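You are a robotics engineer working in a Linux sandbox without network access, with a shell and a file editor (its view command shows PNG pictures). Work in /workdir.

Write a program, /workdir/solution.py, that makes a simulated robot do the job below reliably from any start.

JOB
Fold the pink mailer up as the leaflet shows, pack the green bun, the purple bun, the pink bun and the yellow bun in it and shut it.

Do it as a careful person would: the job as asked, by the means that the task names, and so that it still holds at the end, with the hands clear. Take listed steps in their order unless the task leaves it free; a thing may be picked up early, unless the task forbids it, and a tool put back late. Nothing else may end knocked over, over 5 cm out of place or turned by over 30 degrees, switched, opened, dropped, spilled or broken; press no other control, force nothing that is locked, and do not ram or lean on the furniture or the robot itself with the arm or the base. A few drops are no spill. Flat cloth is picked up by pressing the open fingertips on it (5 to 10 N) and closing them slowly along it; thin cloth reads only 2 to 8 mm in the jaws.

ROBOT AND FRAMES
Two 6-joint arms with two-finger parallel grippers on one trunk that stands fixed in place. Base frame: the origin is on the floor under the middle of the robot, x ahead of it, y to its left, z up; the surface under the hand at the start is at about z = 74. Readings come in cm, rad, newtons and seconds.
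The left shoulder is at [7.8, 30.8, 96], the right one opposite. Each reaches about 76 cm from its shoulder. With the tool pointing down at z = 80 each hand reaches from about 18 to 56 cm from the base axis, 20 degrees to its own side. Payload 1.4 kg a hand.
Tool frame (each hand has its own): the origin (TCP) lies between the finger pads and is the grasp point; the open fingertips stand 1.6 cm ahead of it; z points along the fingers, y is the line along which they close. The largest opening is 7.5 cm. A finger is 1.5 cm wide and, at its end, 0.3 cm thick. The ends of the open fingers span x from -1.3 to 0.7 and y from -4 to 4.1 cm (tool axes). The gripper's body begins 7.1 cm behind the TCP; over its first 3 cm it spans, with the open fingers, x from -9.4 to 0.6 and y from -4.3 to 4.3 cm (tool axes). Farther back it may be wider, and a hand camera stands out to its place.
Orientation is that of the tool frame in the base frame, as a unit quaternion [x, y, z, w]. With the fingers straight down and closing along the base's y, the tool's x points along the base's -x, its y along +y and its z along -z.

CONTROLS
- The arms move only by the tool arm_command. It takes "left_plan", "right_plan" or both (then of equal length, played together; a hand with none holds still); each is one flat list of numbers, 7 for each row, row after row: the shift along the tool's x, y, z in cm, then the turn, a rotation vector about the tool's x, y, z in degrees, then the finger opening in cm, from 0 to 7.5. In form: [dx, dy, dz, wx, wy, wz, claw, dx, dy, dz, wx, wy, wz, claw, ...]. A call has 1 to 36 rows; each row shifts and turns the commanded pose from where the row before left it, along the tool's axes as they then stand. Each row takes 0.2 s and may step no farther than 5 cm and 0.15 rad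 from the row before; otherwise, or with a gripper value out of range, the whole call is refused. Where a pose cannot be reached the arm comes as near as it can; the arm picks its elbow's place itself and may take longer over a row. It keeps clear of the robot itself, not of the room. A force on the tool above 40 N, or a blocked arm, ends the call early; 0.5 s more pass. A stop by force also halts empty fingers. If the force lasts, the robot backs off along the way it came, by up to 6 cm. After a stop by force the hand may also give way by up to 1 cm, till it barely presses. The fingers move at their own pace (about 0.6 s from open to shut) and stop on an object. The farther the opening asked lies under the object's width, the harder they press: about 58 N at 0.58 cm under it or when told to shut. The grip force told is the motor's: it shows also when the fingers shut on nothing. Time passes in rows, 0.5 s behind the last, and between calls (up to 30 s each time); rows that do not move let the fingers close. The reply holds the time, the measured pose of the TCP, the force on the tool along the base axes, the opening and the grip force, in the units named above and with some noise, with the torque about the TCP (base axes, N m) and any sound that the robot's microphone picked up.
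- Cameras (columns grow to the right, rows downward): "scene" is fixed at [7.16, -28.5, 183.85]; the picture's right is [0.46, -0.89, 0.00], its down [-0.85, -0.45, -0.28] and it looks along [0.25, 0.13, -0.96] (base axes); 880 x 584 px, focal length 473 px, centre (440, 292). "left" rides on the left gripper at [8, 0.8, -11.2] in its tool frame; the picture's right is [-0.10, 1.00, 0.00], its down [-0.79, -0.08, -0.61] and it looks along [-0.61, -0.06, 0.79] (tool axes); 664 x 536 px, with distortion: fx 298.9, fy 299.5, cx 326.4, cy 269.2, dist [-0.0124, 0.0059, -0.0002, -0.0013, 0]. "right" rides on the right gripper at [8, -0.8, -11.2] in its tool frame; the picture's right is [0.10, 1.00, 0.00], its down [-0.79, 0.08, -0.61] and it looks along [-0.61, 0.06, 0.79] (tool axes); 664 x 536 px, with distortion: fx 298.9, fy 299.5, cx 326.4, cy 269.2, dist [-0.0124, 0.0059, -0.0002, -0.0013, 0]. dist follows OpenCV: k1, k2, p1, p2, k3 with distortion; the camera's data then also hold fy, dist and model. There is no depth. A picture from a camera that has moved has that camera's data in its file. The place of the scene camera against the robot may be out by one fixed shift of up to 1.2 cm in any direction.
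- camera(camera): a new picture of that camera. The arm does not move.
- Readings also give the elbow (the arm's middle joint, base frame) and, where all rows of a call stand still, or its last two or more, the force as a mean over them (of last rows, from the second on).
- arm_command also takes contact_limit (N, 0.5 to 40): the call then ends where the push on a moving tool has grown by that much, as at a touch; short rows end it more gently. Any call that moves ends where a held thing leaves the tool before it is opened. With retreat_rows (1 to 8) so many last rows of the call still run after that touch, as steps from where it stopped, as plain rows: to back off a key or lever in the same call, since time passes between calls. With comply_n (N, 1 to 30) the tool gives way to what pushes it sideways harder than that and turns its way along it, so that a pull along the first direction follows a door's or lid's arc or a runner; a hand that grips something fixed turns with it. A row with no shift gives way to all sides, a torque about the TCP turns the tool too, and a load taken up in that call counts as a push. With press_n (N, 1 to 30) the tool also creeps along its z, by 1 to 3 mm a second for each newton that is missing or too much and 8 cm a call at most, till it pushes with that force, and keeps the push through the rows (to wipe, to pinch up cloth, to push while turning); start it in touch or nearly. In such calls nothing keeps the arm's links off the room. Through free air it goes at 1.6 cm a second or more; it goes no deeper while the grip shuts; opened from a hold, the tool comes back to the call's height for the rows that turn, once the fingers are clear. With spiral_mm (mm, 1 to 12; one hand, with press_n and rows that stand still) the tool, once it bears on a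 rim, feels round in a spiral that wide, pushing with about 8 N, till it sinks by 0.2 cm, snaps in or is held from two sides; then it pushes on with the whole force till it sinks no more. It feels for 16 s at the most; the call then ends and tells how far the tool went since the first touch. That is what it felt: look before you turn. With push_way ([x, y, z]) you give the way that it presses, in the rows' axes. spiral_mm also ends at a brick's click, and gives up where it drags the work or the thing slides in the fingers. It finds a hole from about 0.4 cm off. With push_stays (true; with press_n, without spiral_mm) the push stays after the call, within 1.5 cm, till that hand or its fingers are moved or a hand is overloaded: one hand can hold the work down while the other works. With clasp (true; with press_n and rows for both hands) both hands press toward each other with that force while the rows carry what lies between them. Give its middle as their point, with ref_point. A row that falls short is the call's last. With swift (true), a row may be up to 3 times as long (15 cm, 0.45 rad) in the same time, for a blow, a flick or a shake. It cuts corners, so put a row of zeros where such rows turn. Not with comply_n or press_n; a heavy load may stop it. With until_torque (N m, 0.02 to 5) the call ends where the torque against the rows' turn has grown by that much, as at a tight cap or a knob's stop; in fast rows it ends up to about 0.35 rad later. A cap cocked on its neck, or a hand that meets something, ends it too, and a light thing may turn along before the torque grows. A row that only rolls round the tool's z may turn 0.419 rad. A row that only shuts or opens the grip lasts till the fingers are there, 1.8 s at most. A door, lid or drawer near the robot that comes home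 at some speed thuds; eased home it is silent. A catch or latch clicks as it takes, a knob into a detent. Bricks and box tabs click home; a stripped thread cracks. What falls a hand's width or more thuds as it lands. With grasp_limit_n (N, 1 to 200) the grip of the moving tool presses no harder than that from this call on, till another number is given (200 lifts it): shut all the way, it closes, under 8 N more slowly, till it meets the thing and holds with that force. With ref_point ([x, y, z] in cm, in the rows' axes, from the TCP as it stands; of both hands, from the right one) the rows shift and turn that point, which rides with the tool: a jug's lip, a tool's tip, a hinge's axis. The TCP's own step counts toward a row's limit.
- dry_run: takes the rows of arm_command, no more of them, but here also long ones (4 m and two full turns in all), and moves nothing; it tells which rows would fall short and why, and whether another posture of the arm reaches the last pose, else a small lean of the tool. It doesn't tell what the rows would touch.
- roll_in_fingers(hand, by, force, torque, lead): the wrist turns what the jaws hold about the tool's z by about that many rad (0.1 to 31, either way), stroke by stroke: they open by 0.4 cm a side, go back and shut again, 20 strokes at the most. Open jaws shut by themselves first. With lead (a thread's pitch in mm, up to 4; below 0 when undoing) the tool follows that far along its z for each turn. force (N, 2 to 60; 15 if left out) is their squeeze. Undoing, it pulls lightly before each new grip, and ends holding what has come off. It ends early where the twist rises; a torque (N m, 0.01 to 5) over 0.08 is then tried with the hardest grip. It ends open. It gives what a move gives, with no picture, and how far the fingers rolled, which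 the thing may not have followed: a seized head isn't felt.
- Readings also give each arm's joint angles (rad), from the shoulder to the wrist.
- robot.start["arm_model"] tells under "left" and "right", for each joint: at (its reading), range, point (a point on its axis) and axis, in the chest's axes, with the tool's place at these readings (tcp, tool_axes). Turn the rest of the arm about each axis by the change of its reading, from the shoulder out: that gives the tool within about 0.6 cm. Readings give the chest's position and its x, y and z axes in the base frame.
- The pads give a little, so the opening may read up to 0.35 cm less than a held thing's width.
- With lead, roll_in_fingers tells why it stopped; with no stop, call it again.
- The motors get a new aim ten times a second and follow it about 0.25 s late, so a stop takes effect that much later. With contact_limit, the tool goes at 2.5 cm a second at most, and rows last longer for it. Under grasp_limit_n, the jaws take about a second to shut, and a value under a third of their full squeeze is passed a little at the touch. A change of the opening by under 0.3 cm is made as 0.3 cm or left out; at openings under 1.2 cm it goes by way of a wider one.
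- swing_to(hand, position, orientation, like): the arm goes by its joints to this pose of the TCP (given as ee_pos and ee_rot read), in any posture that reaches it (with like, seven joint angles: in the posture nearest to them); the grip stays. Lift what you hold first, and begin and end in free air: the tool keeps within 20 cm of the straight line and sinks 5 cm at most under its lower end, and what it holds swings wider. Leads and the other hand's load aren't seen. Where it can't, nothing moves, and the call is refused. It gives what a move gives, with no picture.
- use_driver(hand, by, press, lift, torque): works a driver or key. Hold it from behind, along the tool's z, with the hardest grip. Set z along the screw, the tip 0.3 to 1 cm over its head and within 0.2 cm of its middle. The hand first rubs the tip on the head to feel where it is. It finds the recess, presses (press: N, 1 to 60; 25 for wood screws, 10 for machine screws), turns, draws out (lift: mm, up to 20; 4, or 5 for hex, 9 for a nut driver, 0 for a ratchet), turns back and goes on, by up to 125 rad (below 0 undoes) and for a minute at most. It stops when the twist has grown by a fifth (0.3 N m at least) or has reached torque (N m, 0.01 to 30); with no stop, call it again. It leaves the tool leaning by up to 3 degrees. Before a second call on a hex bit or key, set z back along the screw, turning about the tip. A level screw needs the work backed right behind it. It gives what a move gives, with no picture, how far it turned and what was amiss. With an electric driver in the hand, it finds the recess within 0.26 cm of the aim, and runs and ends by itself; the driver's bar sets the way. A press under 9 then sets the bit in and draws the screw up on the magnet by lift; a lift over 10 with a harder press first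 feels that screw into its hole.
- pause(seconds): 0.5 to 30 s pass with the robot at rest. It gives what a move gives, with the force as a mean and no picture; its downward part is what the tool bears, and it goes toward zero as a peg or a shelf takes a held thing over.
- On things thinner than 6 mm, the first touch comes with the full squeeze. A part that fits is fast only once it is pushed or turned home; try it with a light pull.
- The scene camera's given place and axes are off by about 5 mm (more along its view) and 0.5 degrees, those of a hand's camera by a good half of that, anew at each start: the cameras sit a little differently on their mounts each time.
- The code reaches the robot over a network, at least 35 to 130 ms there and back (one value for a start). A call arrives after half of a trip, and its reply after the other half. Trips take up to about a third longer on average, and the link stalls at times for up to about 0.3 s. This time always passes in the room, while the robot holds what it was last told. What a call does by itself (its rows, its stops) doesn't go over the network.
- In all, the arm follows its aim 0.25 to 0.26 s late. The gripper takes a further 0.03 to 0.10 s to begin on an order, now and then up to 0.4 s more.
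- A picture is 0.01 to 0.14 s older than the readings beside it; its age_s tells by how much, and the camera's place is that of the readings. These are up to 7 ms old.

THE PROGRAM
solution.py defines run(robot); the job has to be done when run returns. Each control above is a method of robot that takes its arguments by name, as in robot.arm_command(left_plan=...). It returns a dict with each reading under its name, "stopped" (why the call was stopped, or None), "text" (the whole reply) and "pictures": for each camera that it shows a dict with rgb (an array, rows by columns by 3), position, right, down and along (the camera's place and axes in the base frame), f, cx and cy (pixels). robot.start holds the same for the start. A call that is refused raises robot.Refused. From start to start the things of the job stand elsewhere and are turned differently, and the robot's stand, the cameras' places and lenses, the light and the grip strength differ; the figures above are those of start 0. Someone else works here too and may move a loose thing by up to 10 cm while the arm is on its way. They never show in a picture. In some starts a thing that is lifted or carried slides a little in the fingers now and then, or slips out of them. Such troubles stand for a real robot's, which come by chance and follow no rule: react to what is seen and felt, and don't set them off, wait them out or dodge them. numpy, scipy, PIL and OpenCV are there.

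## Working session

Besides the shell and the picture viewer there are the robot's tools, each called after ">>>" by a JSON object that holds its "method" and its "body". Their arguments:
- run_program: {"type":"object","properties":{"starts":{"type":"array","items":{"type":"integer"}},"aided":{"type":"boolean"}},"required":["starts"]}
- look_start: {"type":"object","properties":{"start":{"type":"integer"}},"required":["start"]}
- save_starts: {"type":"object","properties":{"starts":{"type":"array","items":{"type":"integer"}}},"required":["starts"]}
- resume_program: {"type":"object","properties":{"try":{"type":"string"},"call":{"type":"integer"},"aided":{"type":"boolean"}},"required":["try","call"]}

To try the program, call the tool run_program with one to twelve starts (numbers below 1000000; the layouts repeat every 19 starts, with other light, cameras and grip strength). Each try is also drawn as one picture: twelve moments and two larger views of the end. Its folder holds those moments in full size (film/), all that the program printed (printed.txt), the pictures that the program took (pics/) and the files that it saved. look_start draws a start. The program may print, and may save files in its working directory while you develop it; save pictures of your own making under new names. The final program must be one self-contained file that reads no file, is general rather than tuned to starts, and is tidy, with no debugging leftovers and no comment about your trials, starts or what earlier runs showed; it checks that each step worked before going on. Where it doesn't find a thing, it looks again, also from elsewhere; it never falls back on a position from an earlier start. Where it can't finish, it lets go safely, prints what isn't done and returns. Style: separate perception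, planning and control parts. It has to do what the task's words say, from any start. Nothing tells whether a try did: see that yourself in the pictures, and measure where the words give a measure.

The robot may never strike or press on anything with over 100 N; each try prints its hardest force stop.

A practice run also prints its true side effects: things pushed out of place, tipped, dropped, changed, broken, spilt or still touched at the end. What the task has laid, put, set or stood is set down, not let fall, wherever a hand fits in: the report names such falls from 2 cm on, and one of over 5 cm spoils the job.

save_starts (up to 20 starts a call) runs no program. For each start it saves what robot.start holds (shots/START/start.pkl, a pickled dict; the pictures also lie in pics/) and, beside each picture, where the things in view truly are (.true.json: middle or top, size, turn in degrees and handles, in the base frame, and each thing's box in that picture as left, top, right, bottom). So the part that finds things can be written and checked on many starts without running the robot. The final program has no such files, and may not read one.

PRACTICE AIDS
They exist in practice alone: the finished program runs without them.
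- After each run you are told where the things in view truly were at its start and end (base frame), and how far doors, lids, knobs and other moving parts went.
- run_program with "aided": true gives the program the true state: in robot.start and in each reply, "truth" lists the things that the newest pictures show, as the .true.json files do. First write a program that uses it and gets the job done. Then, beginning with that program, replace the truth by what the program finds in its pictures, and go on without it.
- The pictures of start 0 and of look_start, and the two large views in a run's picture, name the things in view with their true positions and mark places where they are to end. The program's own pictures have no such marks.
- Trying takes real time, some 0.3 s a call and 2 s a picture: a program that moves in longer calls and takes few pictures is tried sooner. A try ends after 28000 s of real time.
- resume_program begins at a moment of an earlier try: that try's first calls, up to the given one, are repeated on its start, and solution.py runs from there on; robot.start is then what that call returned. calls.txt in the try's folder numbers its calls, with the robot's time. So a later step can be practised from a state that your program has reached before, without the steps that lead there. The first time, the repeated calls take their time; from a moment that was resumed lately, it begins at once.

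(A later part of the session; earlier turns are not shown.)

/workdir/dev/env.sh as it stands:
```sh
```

```bash
cd /workdir/dev; cat src/30_vision*; grep -v '^cal' ../runs/033_start10/log.txt | cut -c1-260
```

```text
# ======================================================================== perception

class View:
    """A picture with its lens, its pose and its colours as log ratios, which shade leaves alone."""

    def __init__(self, name, picture):
        self.name = name
        self.rgb = np.asarray(picture["rgb"])[..., :3]
        self.size = self.rgb.shape[:2]
        self.f = float(picture["f"])
        self.lens = np.array([[self.f, 0, picture["cx"]], [0, picture.get("fy", self.f), picture["cy"]], [0, 0, 1.0]])
        self.dist = np.array(picture.get("dist", np.zeros(5)), float)
        u, _, v = np.linalg.svd(np.stack([picture["right"], picture["down"], picture["along"]], 1))
        self.told = shift(*picture["position"])
        self.told[:3, :3] = u @ v
        self.pose = self.told
        logs = np.log(cv2.GaussianBlur(self.rgb.astype(np.float32), (0, 0), 0.8) + 6)
        self.red, self.blue, self.light = logs[..., 0] - logs[..., 1], logs[..., 2] - logs[..., 1], logs.mean(2)
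        self.read = self.pink = self.wood = self.dull = self.paper = None

    def rays(self, pixels):
        flat = cv2.undistortPoints(np.asarray(pixels, float).reshape(-1, 1, 2), self.lens, self.dist)[:, 0]
        return np.c_[flat, np.ones(len(flat))]

    def project(self, points, pose=None):
        """Pixels and depths of points given in the base frame."""
        local = apply(inverse(self.pose if pose is None else pose), points)
        depth = np.maximum(local[..., 2], 1e-3)
        x, y = np.clip(local[..., 0] / depth, -3, 3), np.clip(local[..., 1] / depth, -3, 3)
        k1, k2, p1, p2, k3 = self.dist
        r2 = x * x + y * y
        gain = 1 + r2 * (k1 + r2 * (k2 + r2 * k3))
        x, y = x * gain + 2 * p1 * x * y + p2 * (r2 + 2 * x * x), y * gain + p1 * (r2 + 2 * y * y) + 2 * p2 * x * y
        return np.stack([self.lens[0, 0] * x + self.lens[0, 2], self.lens[1, 1] * y + self.lens[1, 2]], -1), local[..., 2]

    def holds(self, pixels, border=4):
        return ((pixels > border) & (pixels < np.array(self.size[::-1]) - 1 - border)).all(-1)

    def card_colour(self):
        """The card's colour in this picture, or None if there is next to none of it."""
        pink = (self.red > 0.16) & (self.red < 0.6) & (self.blue > -0.19) & (self.light > np.log(70))
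        if pink.sum() < 1500:
            return None
        return [float(np.median(layer[pink])) for layer in (self.red, self.blue, self.light)]

    def classify(self, card):
        """Mark card, table top and the dull grey of the robot, given the card's colour."""
        red, blue, light = self.red - card[0], self.blue - card[1], self.light - card[2]
        pink = np.exp(-(np.maximum(np.maximum(-red, red - 0.15), 0) / 0.13) ** 4 - (blue / 0.17) ** 4)
        self.pink = (pink * np.clip((light + 1.2) / 0.3, 0, 1)).astype(np.float32)
        self.wood = ((blue < -0.22) & (red > -0.25)).astype(np.float32)
        self.dull = ((red < -0.15) & (blue > -0.22) & (light < -0.45)).astype(np.float32)
        self.paper = ((red < -0.17) & (blue > -0.22) & (light > -0.1)).astype(np.float32)

    def card_mask(self):
        colour = self.card_colour()
        if colour is None:
            return np.zeros(self.size, np.uint8)
        mask = (np.hypot(self.red - colour[0], self.blue - colour[1]) < 0.14) & (self.light > colour[2] - 0.75)
        return cv2.morphologyEx(mask.astype(np.uint8), cv2.MORPH_OPEN, np.ones((3, 3)))


def sample(layer, pixels):
    return map_coordinates(layer, [pixels[..., 1], pixels[..., 0]], order=1, mode="nearest")


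def meet_level(camera, rays, height):
    """Where rays of a camera meet a level plane, and their depths."""
    way = rays @ camera[:3, :3].T
    depth = (height - camera[2, 3]) / np.minimum(way[:, 2], -0.05)
    return camera[:3, 3] + way * depth[:, None], depth


def card_border(view):
    """Points on the border of the card's pink face, but for where the grey hand hides it."""
    colour, mask = view.card_colour(), view.card_mask()
    _, labels, stats, _ = cv2.connectedComponentsWithStats(mask)
    mask = np.isin(labels, 1 + np.flatnonzero(stats[1:, cv2.CC_STAT_AREA] > 1000)).astype(np.uint8)
    rims = [c[:, 0] for c in cv2.findContours(mask, cv2.RETR_LIST, cv2.CHAIN_APPROX_NONE)[0] if len(c) > 12]
    if not rims:
        return np.zeros((0, 2))
    points = np.vstack(rims).astype(float)
    points = points[view.holds(points)]
    down, across = np.gradient(cv2.GaussianBlur(mask.astype(np.float32), (0, 0), 1.5))
    outward = -np.c_[sample(across, points), sample(down, points)]
    outward /= np.linalg.norm(outward, axis=1)[:, None] + 1e-9
    steps = np.arange(-3, 3.01, 0.25)
    bright = cv2.GaussianBlur(view.rgb[..., 0].astype(np.float32) + view.rgb[..., 2], (0, 0), 0.7)
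    profile = sample(bright, points[:, None] + steps[:, None] * outward[:, None])
    fall = np.maximum(profile[:, :-2] - profile[:, 2:], 0) ** 3 + 1e-6
    points = points + outward * ((fall * steps[1:-1]).sum(1) / fall.sum(1))[:, None]
    beyond = points + 5 * outward
    grey = (sample(view.red, beyond) < colour[0] - 0.15) & (sample(view.light, beyond) < colour[2] - 0.45)
    return points[~grey & (profile[:, 2] > 1.15 * profile[:, -3])]


def search_blank(views):
    """Rough place of the flat blank from one or more pictures, and the share of it that is seen."""
    cell = 0.5
    xs, ys = np.arange(-15, 100, cell), np.arange(-85, 85, cell)
    ground = np.stack(np.meshgrid(xs, ys, [TABLE + CARD], indexing="ij"), -1)[:, :, 0]
    votes = np.zeros(ground.shape[:2], np.float32)
    for view in views:
        colour = view.card_colour()
        if colour is not None:
            wood = (view.blue < colour[1] - 0.2) & (view.red > 0.08)
            pixels, depth = view.project(ground)
            votes += sample(view.card_mask().astype(np.float32) - wood, pixels) * (view.holds(pixels) & (depth > 1))
    reach = np.arange(-32, 32.01, cell)
    patch = np.stack(np.meshgrid(reach, reach, [0], indexing="ij"), -1)[:, :, 0]
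    best = (0.0, None)
    for yaw in range(-90, 91, 2):
        distance = BLANK.distance(apply(turn("z", -yaw), patch))
        stencil = ((distance < 0) * 1.0 - ((distance > 0) & (distance < 3))).astype(np.float32)
        score = cv2.matchTemplate(np.clip(votes, -1, 1), stencil, cv2.TM_CCORR) / np.abs(stencil).sum()
        i, j = np.unravel_index(score.argmax(), score.shape)
        if score[i, j] > best[0]:
            best = (float(score[i, j]), on_table(xs[i] + 32, ys[j] + 32, yaw))
    return best[1], best[0]


def fit_camera_to_blank(view, blank, rough):
    """The camera pose that puts the card's border on the flat blank's outline.

    Returns the pose, its covariance and the share of the border that fits.
    """
    border = card_border(view)
    if len(border) < 150:
        return view.pose, None, 0.0
    rays = view.rays(border[::max(1, len(border) // 700)])
    first = inverse(blank) @ view.pose

    def miss(camera):
        points, depth = meet_level(camera, rays, CARD)
        return BLANK.distance(points) * view.f / depth

    def refine(camera):
        x = np.zeros(6)
        for scale, stiffness in ((8, 4), (3, 1.5), (1.2, 0.3), (0.6, 0.1)):
            fit = least_squares(lambda y: np.r_[miss(camera @ twist(y)), y * stiffness], x, loss="cauchy",
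                                f_scale=scale, ftol=1e-4, max_nfev=25)
            x = fit.x
        camera = camera @ twist(x)
        return float(np.mean(np.abs(miss(camera)) < 1.0)), camera, fit.jac

    guesses = [first]
    if rough:
        steps = np.arange(-8, 8.1, 2)
        tried = [first @ twist((0, 0, 0, a, b, c)) for a in steps for b in steps for c in steps[1:-1:2]]
        tried.sort(key=lambda camera: np.minimum(np.abs(miss(camera)), 12).mean())
        guesses += tried[:4]
    share, camera, slope = max((refine(g) for g in guesses), key=lambda found: found[0])
    return blank @ camera, 4.0 * np.linalg.inv(slope.T @ slope + 1e-6 * np.eye(6)), share


FINGERTIPS = np.array([(0.66, -3.86, TIP), (0.66, 3.86, TIP)])


def find_fingertips(views, mount):
    """Image-plane places of the ends of both open fingers, seen against the card or the table."""
    coloured = np.max([cv2.GaussianBlur(v.rgb[..., 0].astype(np.float32), (0, 0), 0.6) / np.exp(v.card_colour()[2])
                       for v in views], axis=0)
    found = []
    for u, v in np.round(views[0].project(FINGERTIPS, mount)[0]).astype(int):
        patch = cv2.resize(coloured[v - 25:v + 30, u - 30:u + 30], None, fx=4, fy=4, interpolation=cv2.INTER_LINEAR)
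        dark = patch < np.percentile(patch, 3) + 0.5 * (np.percentile(patch, 60) - np.percentile(patch, 3))
        _, labels, stats, _ = cv2.connectedComponentsWithStats(dark.astype(np.uint8))
        rows, columns = np.nonzero(labels == 1 + stats[1:, cv2.CC_STAT_AREA].argmax())
        if rows.min() < 8 or rows.max() < patch.shape[0] - 2:
            return None
        end = rows < rows.min() + 12
        found.append((u - 30 + (columns[end].mean() - 1.5) / 4, v - 25 + (rows.min() - 2) / 4))
    return views[0].rays(found)[:, :2]


t182 #90 see r 37.24 -0.83 -1.9 moved [ 0.12 -0.09 -0.13] share 0.72/66 f=82 b=78 rbe=3 | (38.6 -1.0 -2) bw=78.9 fw=82.0 rbe=1.7 riw=0.9 rwt=1.0
t185 #92 pinch 0.24 r p -6.0 -9.4 5.2 e -0.14 -0.06 0.26 r 0.1 0.1 0.1 F -0 -0 2 | (38.6 -1.0 -2) bw=78.7 fw=81.2 rbe=1.7 riw=0.9 rwt=1.0
t186 #93 led w 0.24 r p -6.0 -9.4 5.2 e -0.14 -0.06 0.26 r 0.1 0.1 0.1 F -0 -0 3 | (38.6 -1.0 -2) bw=78.7 fw=81.3 rbe=1.7 riw=0.9 rwt=1.0
stand [37.24 -0.83 -1.9 ] [36.24 -0.83  1.1 ] 1.50
t187 #94 led w 0.24 r p -5.7 -9.2 5.3 e 0.19 0.10 0.17 r 0.3 -0.7 -0.4 F 2 2 0 | (38.1 -0.9 0) bw=78.4 fw=80.5 rbe=1.7 riw=0.9 rwt=1.0
t188 #95 led w 0.24 r p -5.8 -9.3 5.1 e 0.12 0.02 0.62 r 0.3 -0.7 -0.2 F -3 -2 16 | (38.0 -0.9 1) bw=78.3 fw=80.4 rbe=1.7 riw=0.9 rwt=1.0
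t192 #97 see l 36.81 -0.60 0.9 moved [ 0.57  0.21 -0.24] share 0.77/115 f=81 b=78 | (38.0 -0.8 1) fw=80.5 lbe=-0.9 lwt=1.2 rbe=1.7 rwt=1.0
t197 #98 ear pushed l p 2.3 10.6 3.6 e -0.42 0.14 -0.18 r 0.4 0.4 -0.6 F -1 1 -1 | (38.0 -0.8 1) bw=74.7 fw=80.5 lbe=141.7 lfe=-1.0 lwt=1.2 rwt=1.0
t198 #100 ear insisted l p 2.8 10.5 3.8 e -0.34 0.16 -0.25 r 0.3 0.1 -0.5 F -1 1 2 | (38.0 -0.8 1) bw=70.9 fw=80.5 lbe=148.0 lfe=-1.0 lwt=1.2
t207 #103 see l 36.80 -0.47 0.9 moved [-0.01  0.13  0.06] share 0.83/136 f=81 b=71 lbe=87 | (38.1 -0.8 1) fw=80.4 lbe=86.8 lfe=-1.0 lwt=1.1 rwt=1.0
best pose left 0 1.50
t212 #105 led w 0.24 r p -6.2 -9.4 5.2 e -0.21 -0.12 0.22 r -0.1 0.2 0.1 F -2 -3 7 | (38.1 -0.8 1) bw=70.9 fw=80.6 rbe=1.7 riw=0.9 rwt=1.0
stand [36.8  -0.47  0.93] [37.8  -0.47 -2.07] 1.50
t213 #106 led w 0.24 r p -6.2 -9.3 5.2 e -0.24 -0.01 0.14 r -0.1 0.1 0.5 F -1 -1 7 | (38.9 -0.6 -2) bw=70.8 fw=80.7 rbe=1.8 riw=0.9 rwt=1.0
t214 #107 led w 0.24 r p -6.2 -9.4 5.1 e -0.22 -0.15 0.58 r -0.3 0.1 0.5 F -4 -4 26 | (38.9 -0.6 -2) bw=70.8 fw=80.5 rbe=1.8 riw=0.9 rwt=1.0
t217 #109 see l 37.67 -0.28 -1.5 moved [-0.13  0.19  0.61] share 0.77/136 f=80 b=71 lbe=87 | (39.0 -0.6 -2) fw=80.5 lbe=86.8 lfe=-1.0 lwt=1.1 rbe=1.8 riw=0.9
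t222 #110 ear pushed l p -3.3 11.3 3.6 e 0.32 0.26 -0.17 r 1.2 -0.9 0.4 F 1 1 1 | (39.3 -0.7 -3) fw=80.0 lbe=86.8 lfe=147.5 lwt=1.1 rbe=1.8
t224 #113 ear insisted l p -3.6 11.1 3.8 e 0.29 0.33 -0.33 r 1.0 -1.0 0.2 F 1 1 -1 | (39.3 -0.7 -3) fw=79.9 lbe=86.8 lfe=155.4 lwt=1.1 rbe=1.8 rwt=1.0
t233 #116 see l 38.03 -0.37 -2.8 moved [ 0.36 -0.08 -1.33] share 0.76/147 f=80 b=71 lfe=91 lbe=87 | (39.4 -0.7 -3) fw=79.7 lbe=86.8 lfe=91.1 lwt=1.1 rbe=1.8 riw=0.9
== checkpoint ears1 call 116 t 233.40 (39.4 -0.7 -3) fw=79.7 lbe=86.8 lfe=91.1 lwt=1.1 rbe=1.8 riw=0.9
best pose left 0 1.50
t238 #118 led w 0.24 r p -6.1 -9.5 5.2 e -0.11 -0.16 0.19 r -0.3 -0.2 -0.0 F -2 -3 5 | (39.4 -0.6 -3) bw=70.8 fw=79.8 lfe=91.1 rbe=1.8 riw=0.9
best pose right 0 1.50
t243 #122 see l 37.99 -0.37 -2.7 moved [-0.04 -0.    0.07] share 0.70/132 f=79 b=71 lfe=91 lbe=87 | (39.4 -0.6 -3) bw=70.8 fw=79.8 lbe=86.8 lfe=91.1 lwt=1.1
t246 #124 pinch 0.20 l p -6.4 9.5 4.9 e -0.27 0.23 -0.06 r 0.2 -0.3 -0.4 F 0 0 1 | (39.3 -0.6 -3) bw=70.7 fw=78.0 lbe=86.7 lfe=91.1 lwt=1.1
t247 #125 led w 0.20 l p -6.3 9.5 4.9 e -0.26 0.23 -0.07 r 0.2 -0.3 -0.2 F -0 1 2 | (39.3 -0.6 -3) bw=70.7 fw=78.0 lbe=86.7 lfe=91.1 lwt=1.1
stand [37.99  0.37  2.72] [35.99  0.37  5.72] 1.50
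t249 #126 led w 0.20 l p -6.1 9.4 4.9 e -0.02 0.09 -0.12 r 0.2 -0.5 0.5 F 2 -1 -1 | (37.7 -0.7 -5) bw=70.7 fw=77.8 lbe=86.7 lfe=91.1 lwt=1.1
t249 #127 led w 0.20 l p -6.2 9.4 4.8 e -0.11 0.09 0.35 r 0.2 -0.5 0.5 F -2 3 16 | (37.7 -0.7 -5) bw=70.7 fw=77.7 lbe=86.7 lfe=91.1 lwt=1.1
t253 #129 see r 36.29 -0.54 -5.1 moved [ 0.31 -0.14  0.67] share 0.74/87 f=78 b=70 lfe=91 lbe=87 | (37.7 -0.7 -5) fw=77.7 lbe=86.7 lfe=91.1 lwt=1.1 rbe=1.8 riw=0.9 rwt=1.0
t258 #130 ear pushed r p 2.7 -10.6 3.9 e -0.33 -0.16 -0.15 r -0.1 0.4 0.4 F -0 -0 -1 | (37.7 -0.7 -5) bw=72.7 fw=77.7 lbe=86.7 lfe=91.1 lwt=1.1 rbe=142.0 rwt=1.0
t259 #132 ear insisted r p 3.2 -10.4 4.0 e -0.25 -0.13 -0.11 r -0.1 0.2 0.5 F -2 -0 1 | (37.7 -0.7 -5) bw=69.6 fw=77.6 lbe=86.7 lfe=91.1 rbe=147.4 rwt=1.0
t268 #135 see r 36.41 -0.63 -5.1 moved [ 0.13 -0.08 -0.02] share 0.85/119 f=78 b=69 lfe=91 lbe=86 rbe=87 | (37.7 -0.7 -5) fw=77.6 lbe=86.7 lfe=91.1 rbe=86.3 riw=0.9 rwt=0.9
best pose right 0 1.50
t272 #137 led w 0.20 l p -6.4 9.5 4.9 e -0.23 0.23 -0.01 r 0.2 0.1 -0.1 F 2 -1 -1 | (37.7 -0.9 -5) bw=69.6 fw=77.2 lbe=86.7 lfe=91.1 lwt=1.1
stand [36.41  0.63  5.07] [38.41  0.63 -0.93] 1.50
t274 #138 led w 0.20 l p -6.5 9.3 5.0 e -0.33 0.02 -0.03 r 0.0 0.1 -0.5 F -1 1 0 | (39.5 -1.2 0 tilt1) bw=69.6 fw=76.6 lbe=86.7 lfe=91.1 lwt=1.1
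t275 #139 led w 0.20 l p -6.5 9.4 4.8 e -0.29 0.14 0.36 r 0.3 -0.1 -0.3 F -4 5 15 | (39.5 -1.2 0) bw=69.6 fw=77.1 lbe=86.7 lfe=91.1 lwt=1.1
t278 #141 see r 38.27 -1.08 -0.5 moved [-0.15 -0.44 -1.39] share 0.73/123 f=77 b=70 lfe=91 lbe=86 rbe=86 | (39.5 -1.2 0) fw=77.1 lbe=86.7 lfe=91.1 lwt=1.1 rbe=86.3 riw=0.8 rwt=0.9
t283 #142 ear pushed r p -3.4 -11.3 3.8 e 0.38 -0.17 -0.10 r -1.1 -0.9 -0.5 F 0 -2 1 | (40.0 -1.0 2) fw=76.5 lbe=86.7 lfe=91.1 lwt=1.1 rbe=86.3 rfe=151.0 riw=0.8 rwt=0.9
t284 #144 ear insisted r p -3.7 -11.1 3.8 e 0.38 -0.22 -0.21 r -0.9 -0.9 -0.4 F 2 -0 -0 | (40.0 -1.0 2) fw=76.5 lbe=86.7 lfe=91.0 lwt=1.1 rbe=86.3 rfe=159.5 riw=0.8 rwt=0.9
t293 #147 see r 38.75 -0.93 1.6 moved [0.49 0.15 2.07] share 0.77/140 f=76 b=70 lfe=91 lbe=86 rfe=94 rbe=87 | (40.0 -1.1 2) fw=76.4 lbe=86.7 lfe=91.0 lwt=1.0 rbe=86.3 rfe=94.3 riw=0.8 rwt=0.9
best pose right 0 1.50
== checkpoint ears2 call 148 t 296.70 (40.0 -1.1 2) bw=69.6 fw=76.4 lbe=86.7 lfe=91.0 lwt=1.0 rfe=94.3
t297 #149 led w 0.20 l p -6.6 9.5 4.9 e -0.24 0.15 -0.03 r 0.1 0.4 0.0 F -1 2 -1 | (40.0 -1.2 2) bw=69.6 fw=76.1 lbe=86.7 lfe=91.0 lwt=1.0 rfe=94.2
stand [38.75  0.93 -1.6 ] [38.75  0.93 -1.6 ] 1.50
t298 #150 led w 0.20 l p -6.5 9.5 4.9 e -0.19 0.16 -0.10 r 0.2 0.4 0.1 F 1 0 1 | (40.1 -1.3 2) bw=69.6 fw=76.0 lbe=86.7 lfe=91.0 lwt=1.0 rfe=94.2
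t299 #151 led w 0.20 l p -6.6 9.5 4.8 e -0.25 0.17 0.35 r 0.3 0.3 0.0 F -5 5 16 | (40.1 -1.3 2) bw=69.6 fw=76.0 lbe=86.7 lfe=91.0 lwt=1.0 rfe=94.2
t301 #152 led w 0.20 l p -4.2 9.3 8.1 e 0.02 0.01 -0.13 r 0.2 -0.2 -0.0 F -2 1 0 | (40.5 -1.6 1 tilt17) bw=69.6 fw=76.6 lbe=86.7 lfe=91.0 lwt=1.0 rfe=94.2
t304 #154 see r 39.41 -0.82 -0.3 moved [ 0.66  0.1  -1.87] share 0.48/160 b=18 f=77 b=70 t=-4 lfe=91 lbe=86 rfe=96 rbe=86 | (40.5 -1.6 1 tilt17) bw=69.6 fw=76.6 lbe=86.7 lfe=91.0 lwt=1.0 riw=0.8 rwt=0.9
t309 #158 led w 0.20 l p -5.9 9.4 4.8 e 0.38 0.11 0.36 r 0.2 -1.5 0.3 F -1 -1 11 | (40.8 -1.4 2) fw=74.0 lbe=86.7 lfe=91.0 lwt=1.0 rbe=86.2 rfe=94.2 riw=7.0 row=13.5 rwt=7.8
t309 #159 under r p -3.9 -24.8 3.7 e 0.07 -0.10 -0.23 r -0.3 -0.4 0.2 F -0 0 -1 | (40.8 -1.4 2) fw=74.0 lbe=86.7 lfe=91.0 lwt=1.0 rbe=86.2 rfe=94.2 riw=7.0 row=13.6 rwt=7.8
t314 #161 upright r p -1.4 -12.8 7.6 e 0.10 -0.05 0.39 r 0.3 -1.0 0.3 F 0 -5 3 | (41.0 -1.3 2) fw=73.6 lbe=86.7 lfe=91.0 rbe=112.5 rfe=123.1 riw=12.3 row=97.2 rwt=21.7
== checkpoint up1 call 161 t 314.30 (41.0 -1.3 2) fw=73.6 lbe=86.7 lfe=91.0 rbe=112.5 rfe=123.1 riw=12.3 row=97.2 rwt=21.7
t316 #163 rolled 95 w 4.32 r p -1.3 -11.8 6.8 e 0.24 0.01 0.26 r 0.8 -0.5 -0.1 F -0 -1 1 | (41.0 -1.3 2) fw=73.6 lbe=86.7 lfe=91.0 rbe=122.2 rfe=137.7 riw=11.3 row=99.9 rwt=68.5
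  !! call 164 ['stopped in row 6 (right hand): the held thing left the tool; the commanded pose is now the measured one']
Traceback (most recent call last):
  File "solution.py", line 1701, in run
    try: f(robot)
         ~^^^^^^^
  File "solution.py", line 1732, in run
    job.roll_end('right'); save(job,'roll1')
    ~~~~~~~~~~~~^^^^^^^^^
  File "solution.py", line 1646, in roll_end
    rig.follow(hand, [roll_row(hand, self.mailer, a) for a in rolled], step=0.7)
    ~~~~~~~~~~^^^^^^^^^^^^^^^^^^^^^^^^^^^^^^^^^^^^^^^^^^^^^^^^^^^^^^^^^^^^^^^^^^
  File "solution.py", line 1264, in follow
    self.play({hand: fine}, **options)
    ~~~~~~~~~^^^^^^^^^^^^^^^^^^^^^^^^^
  File "solution.py", line 1239, in play
    raise Setback("the arm was stopped: %s" % self.state["stopped"])
solmod.Setback: the arm was stopped: stopped in row 6 (right hand): the held thing left the tool; the commanded pose is now the measured one
```

View /workdir/runs/033_start10/film.png

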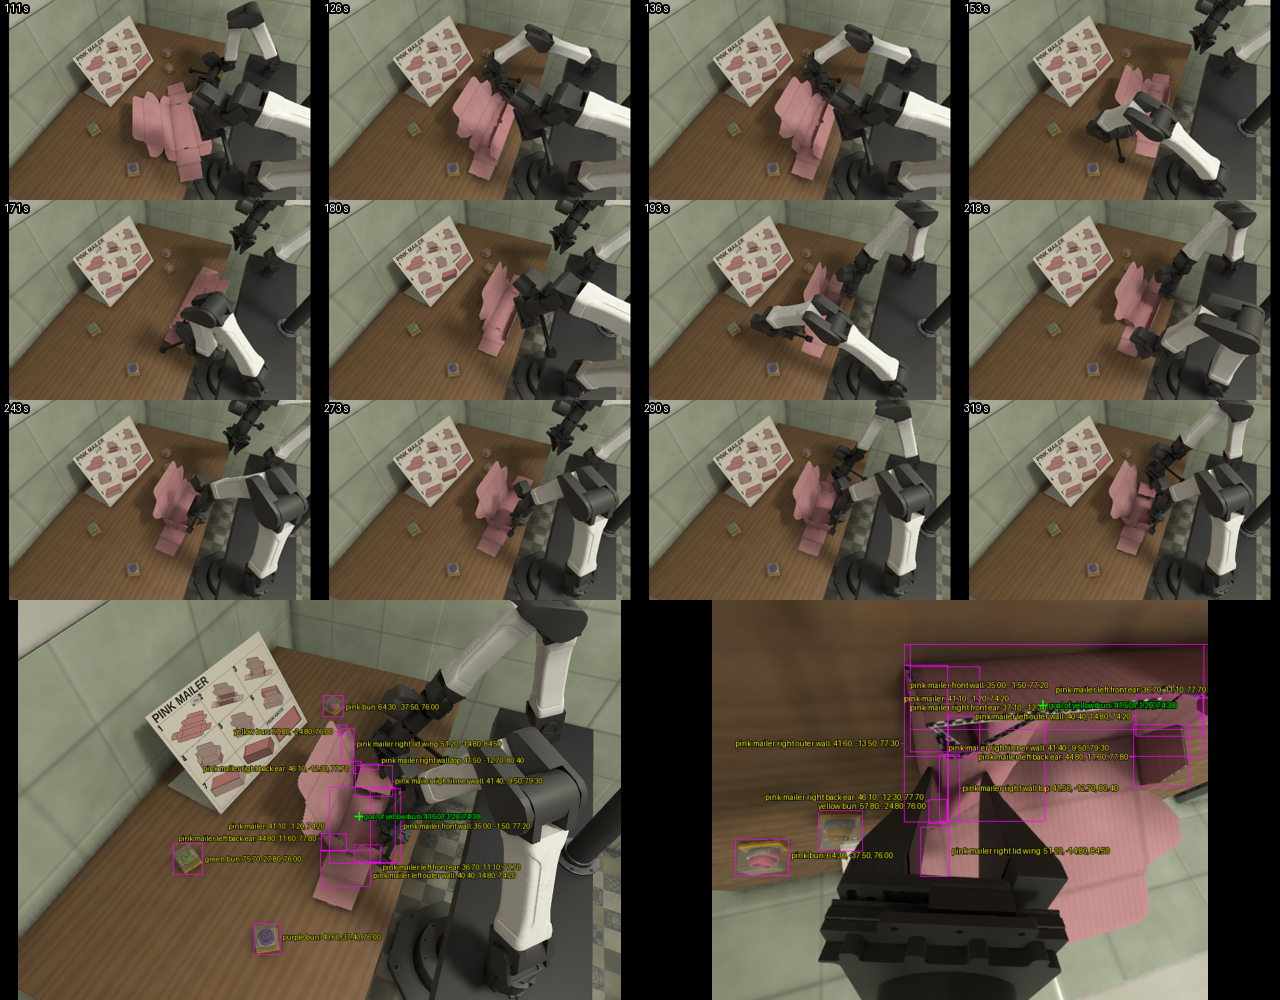

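```bash
cd /workdir/dev; . env.sh; R=../runs/033_start10/pics; python3 mont.py m 3 0.65 $R/185_right.png $R/192_right.png $R/195_right.png $R/198_right.png $R/200_right.png $R/202_right.png; ls ../pics; cat mont.py; ls ../runs/033_start10/film
```

```text
leaflet.png
m.png
rect14.png
rect5.png
scenes_0.png
scenes_12.png
scenes_16.png
scenes_4.png
scenes_8.png
import sys, cv2, numpy as np
# usage: mont.py out cols scale files...
out,cols,sc=sys.argv[1],int(sys.argv[2]),float(sys.argv[3]); fs=sys.argv[4:]
ims=[]
for f in fs:
    crop=None
    if ':' in f: f,c=f.split(':'); crop=list(map(int,c.split(',')))
    im=cv2.imread(f)
    if crop: im=im[crop[1]:crop[3],crop[0]:crop[2]]
    im=cv2.resize(im,None,fx=sc,fy=sc,interpolation=cv2.INTER_AREA if sc<1 else cv2.INTER_CUBIC)
    im=(255*(im/255.)**0.75).astype(np.uint8)
    cv2.putText(im,f.split('/')[-1][:-4],(3,14),0,0.5,(0,255,255),1); ims.append(im)
h=max(i.shape[0] for i in ims); w=max(i.shape[1] for i in ims)
W=np.zeros((h*((len(ims)+cols-1)//cols),w*cols,3),np.uint8)
for k,i in enumerate(ims): W[(k//cols)*h:(k//cols)*h+i.shape[0],(k%cols)*w:(k%cols)*w+i.shape[1]]=i
cv2.imwrite('/workdir/pics/'+out+'.png',W)
00_111s.png
01_126s.png
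02_136s.png
03_153s.png
04_171s.png
05_180s.png
06_193s.png
07_218s.png
08_243s.png
09_273s.png
10_290s.png
11_319s.png
```

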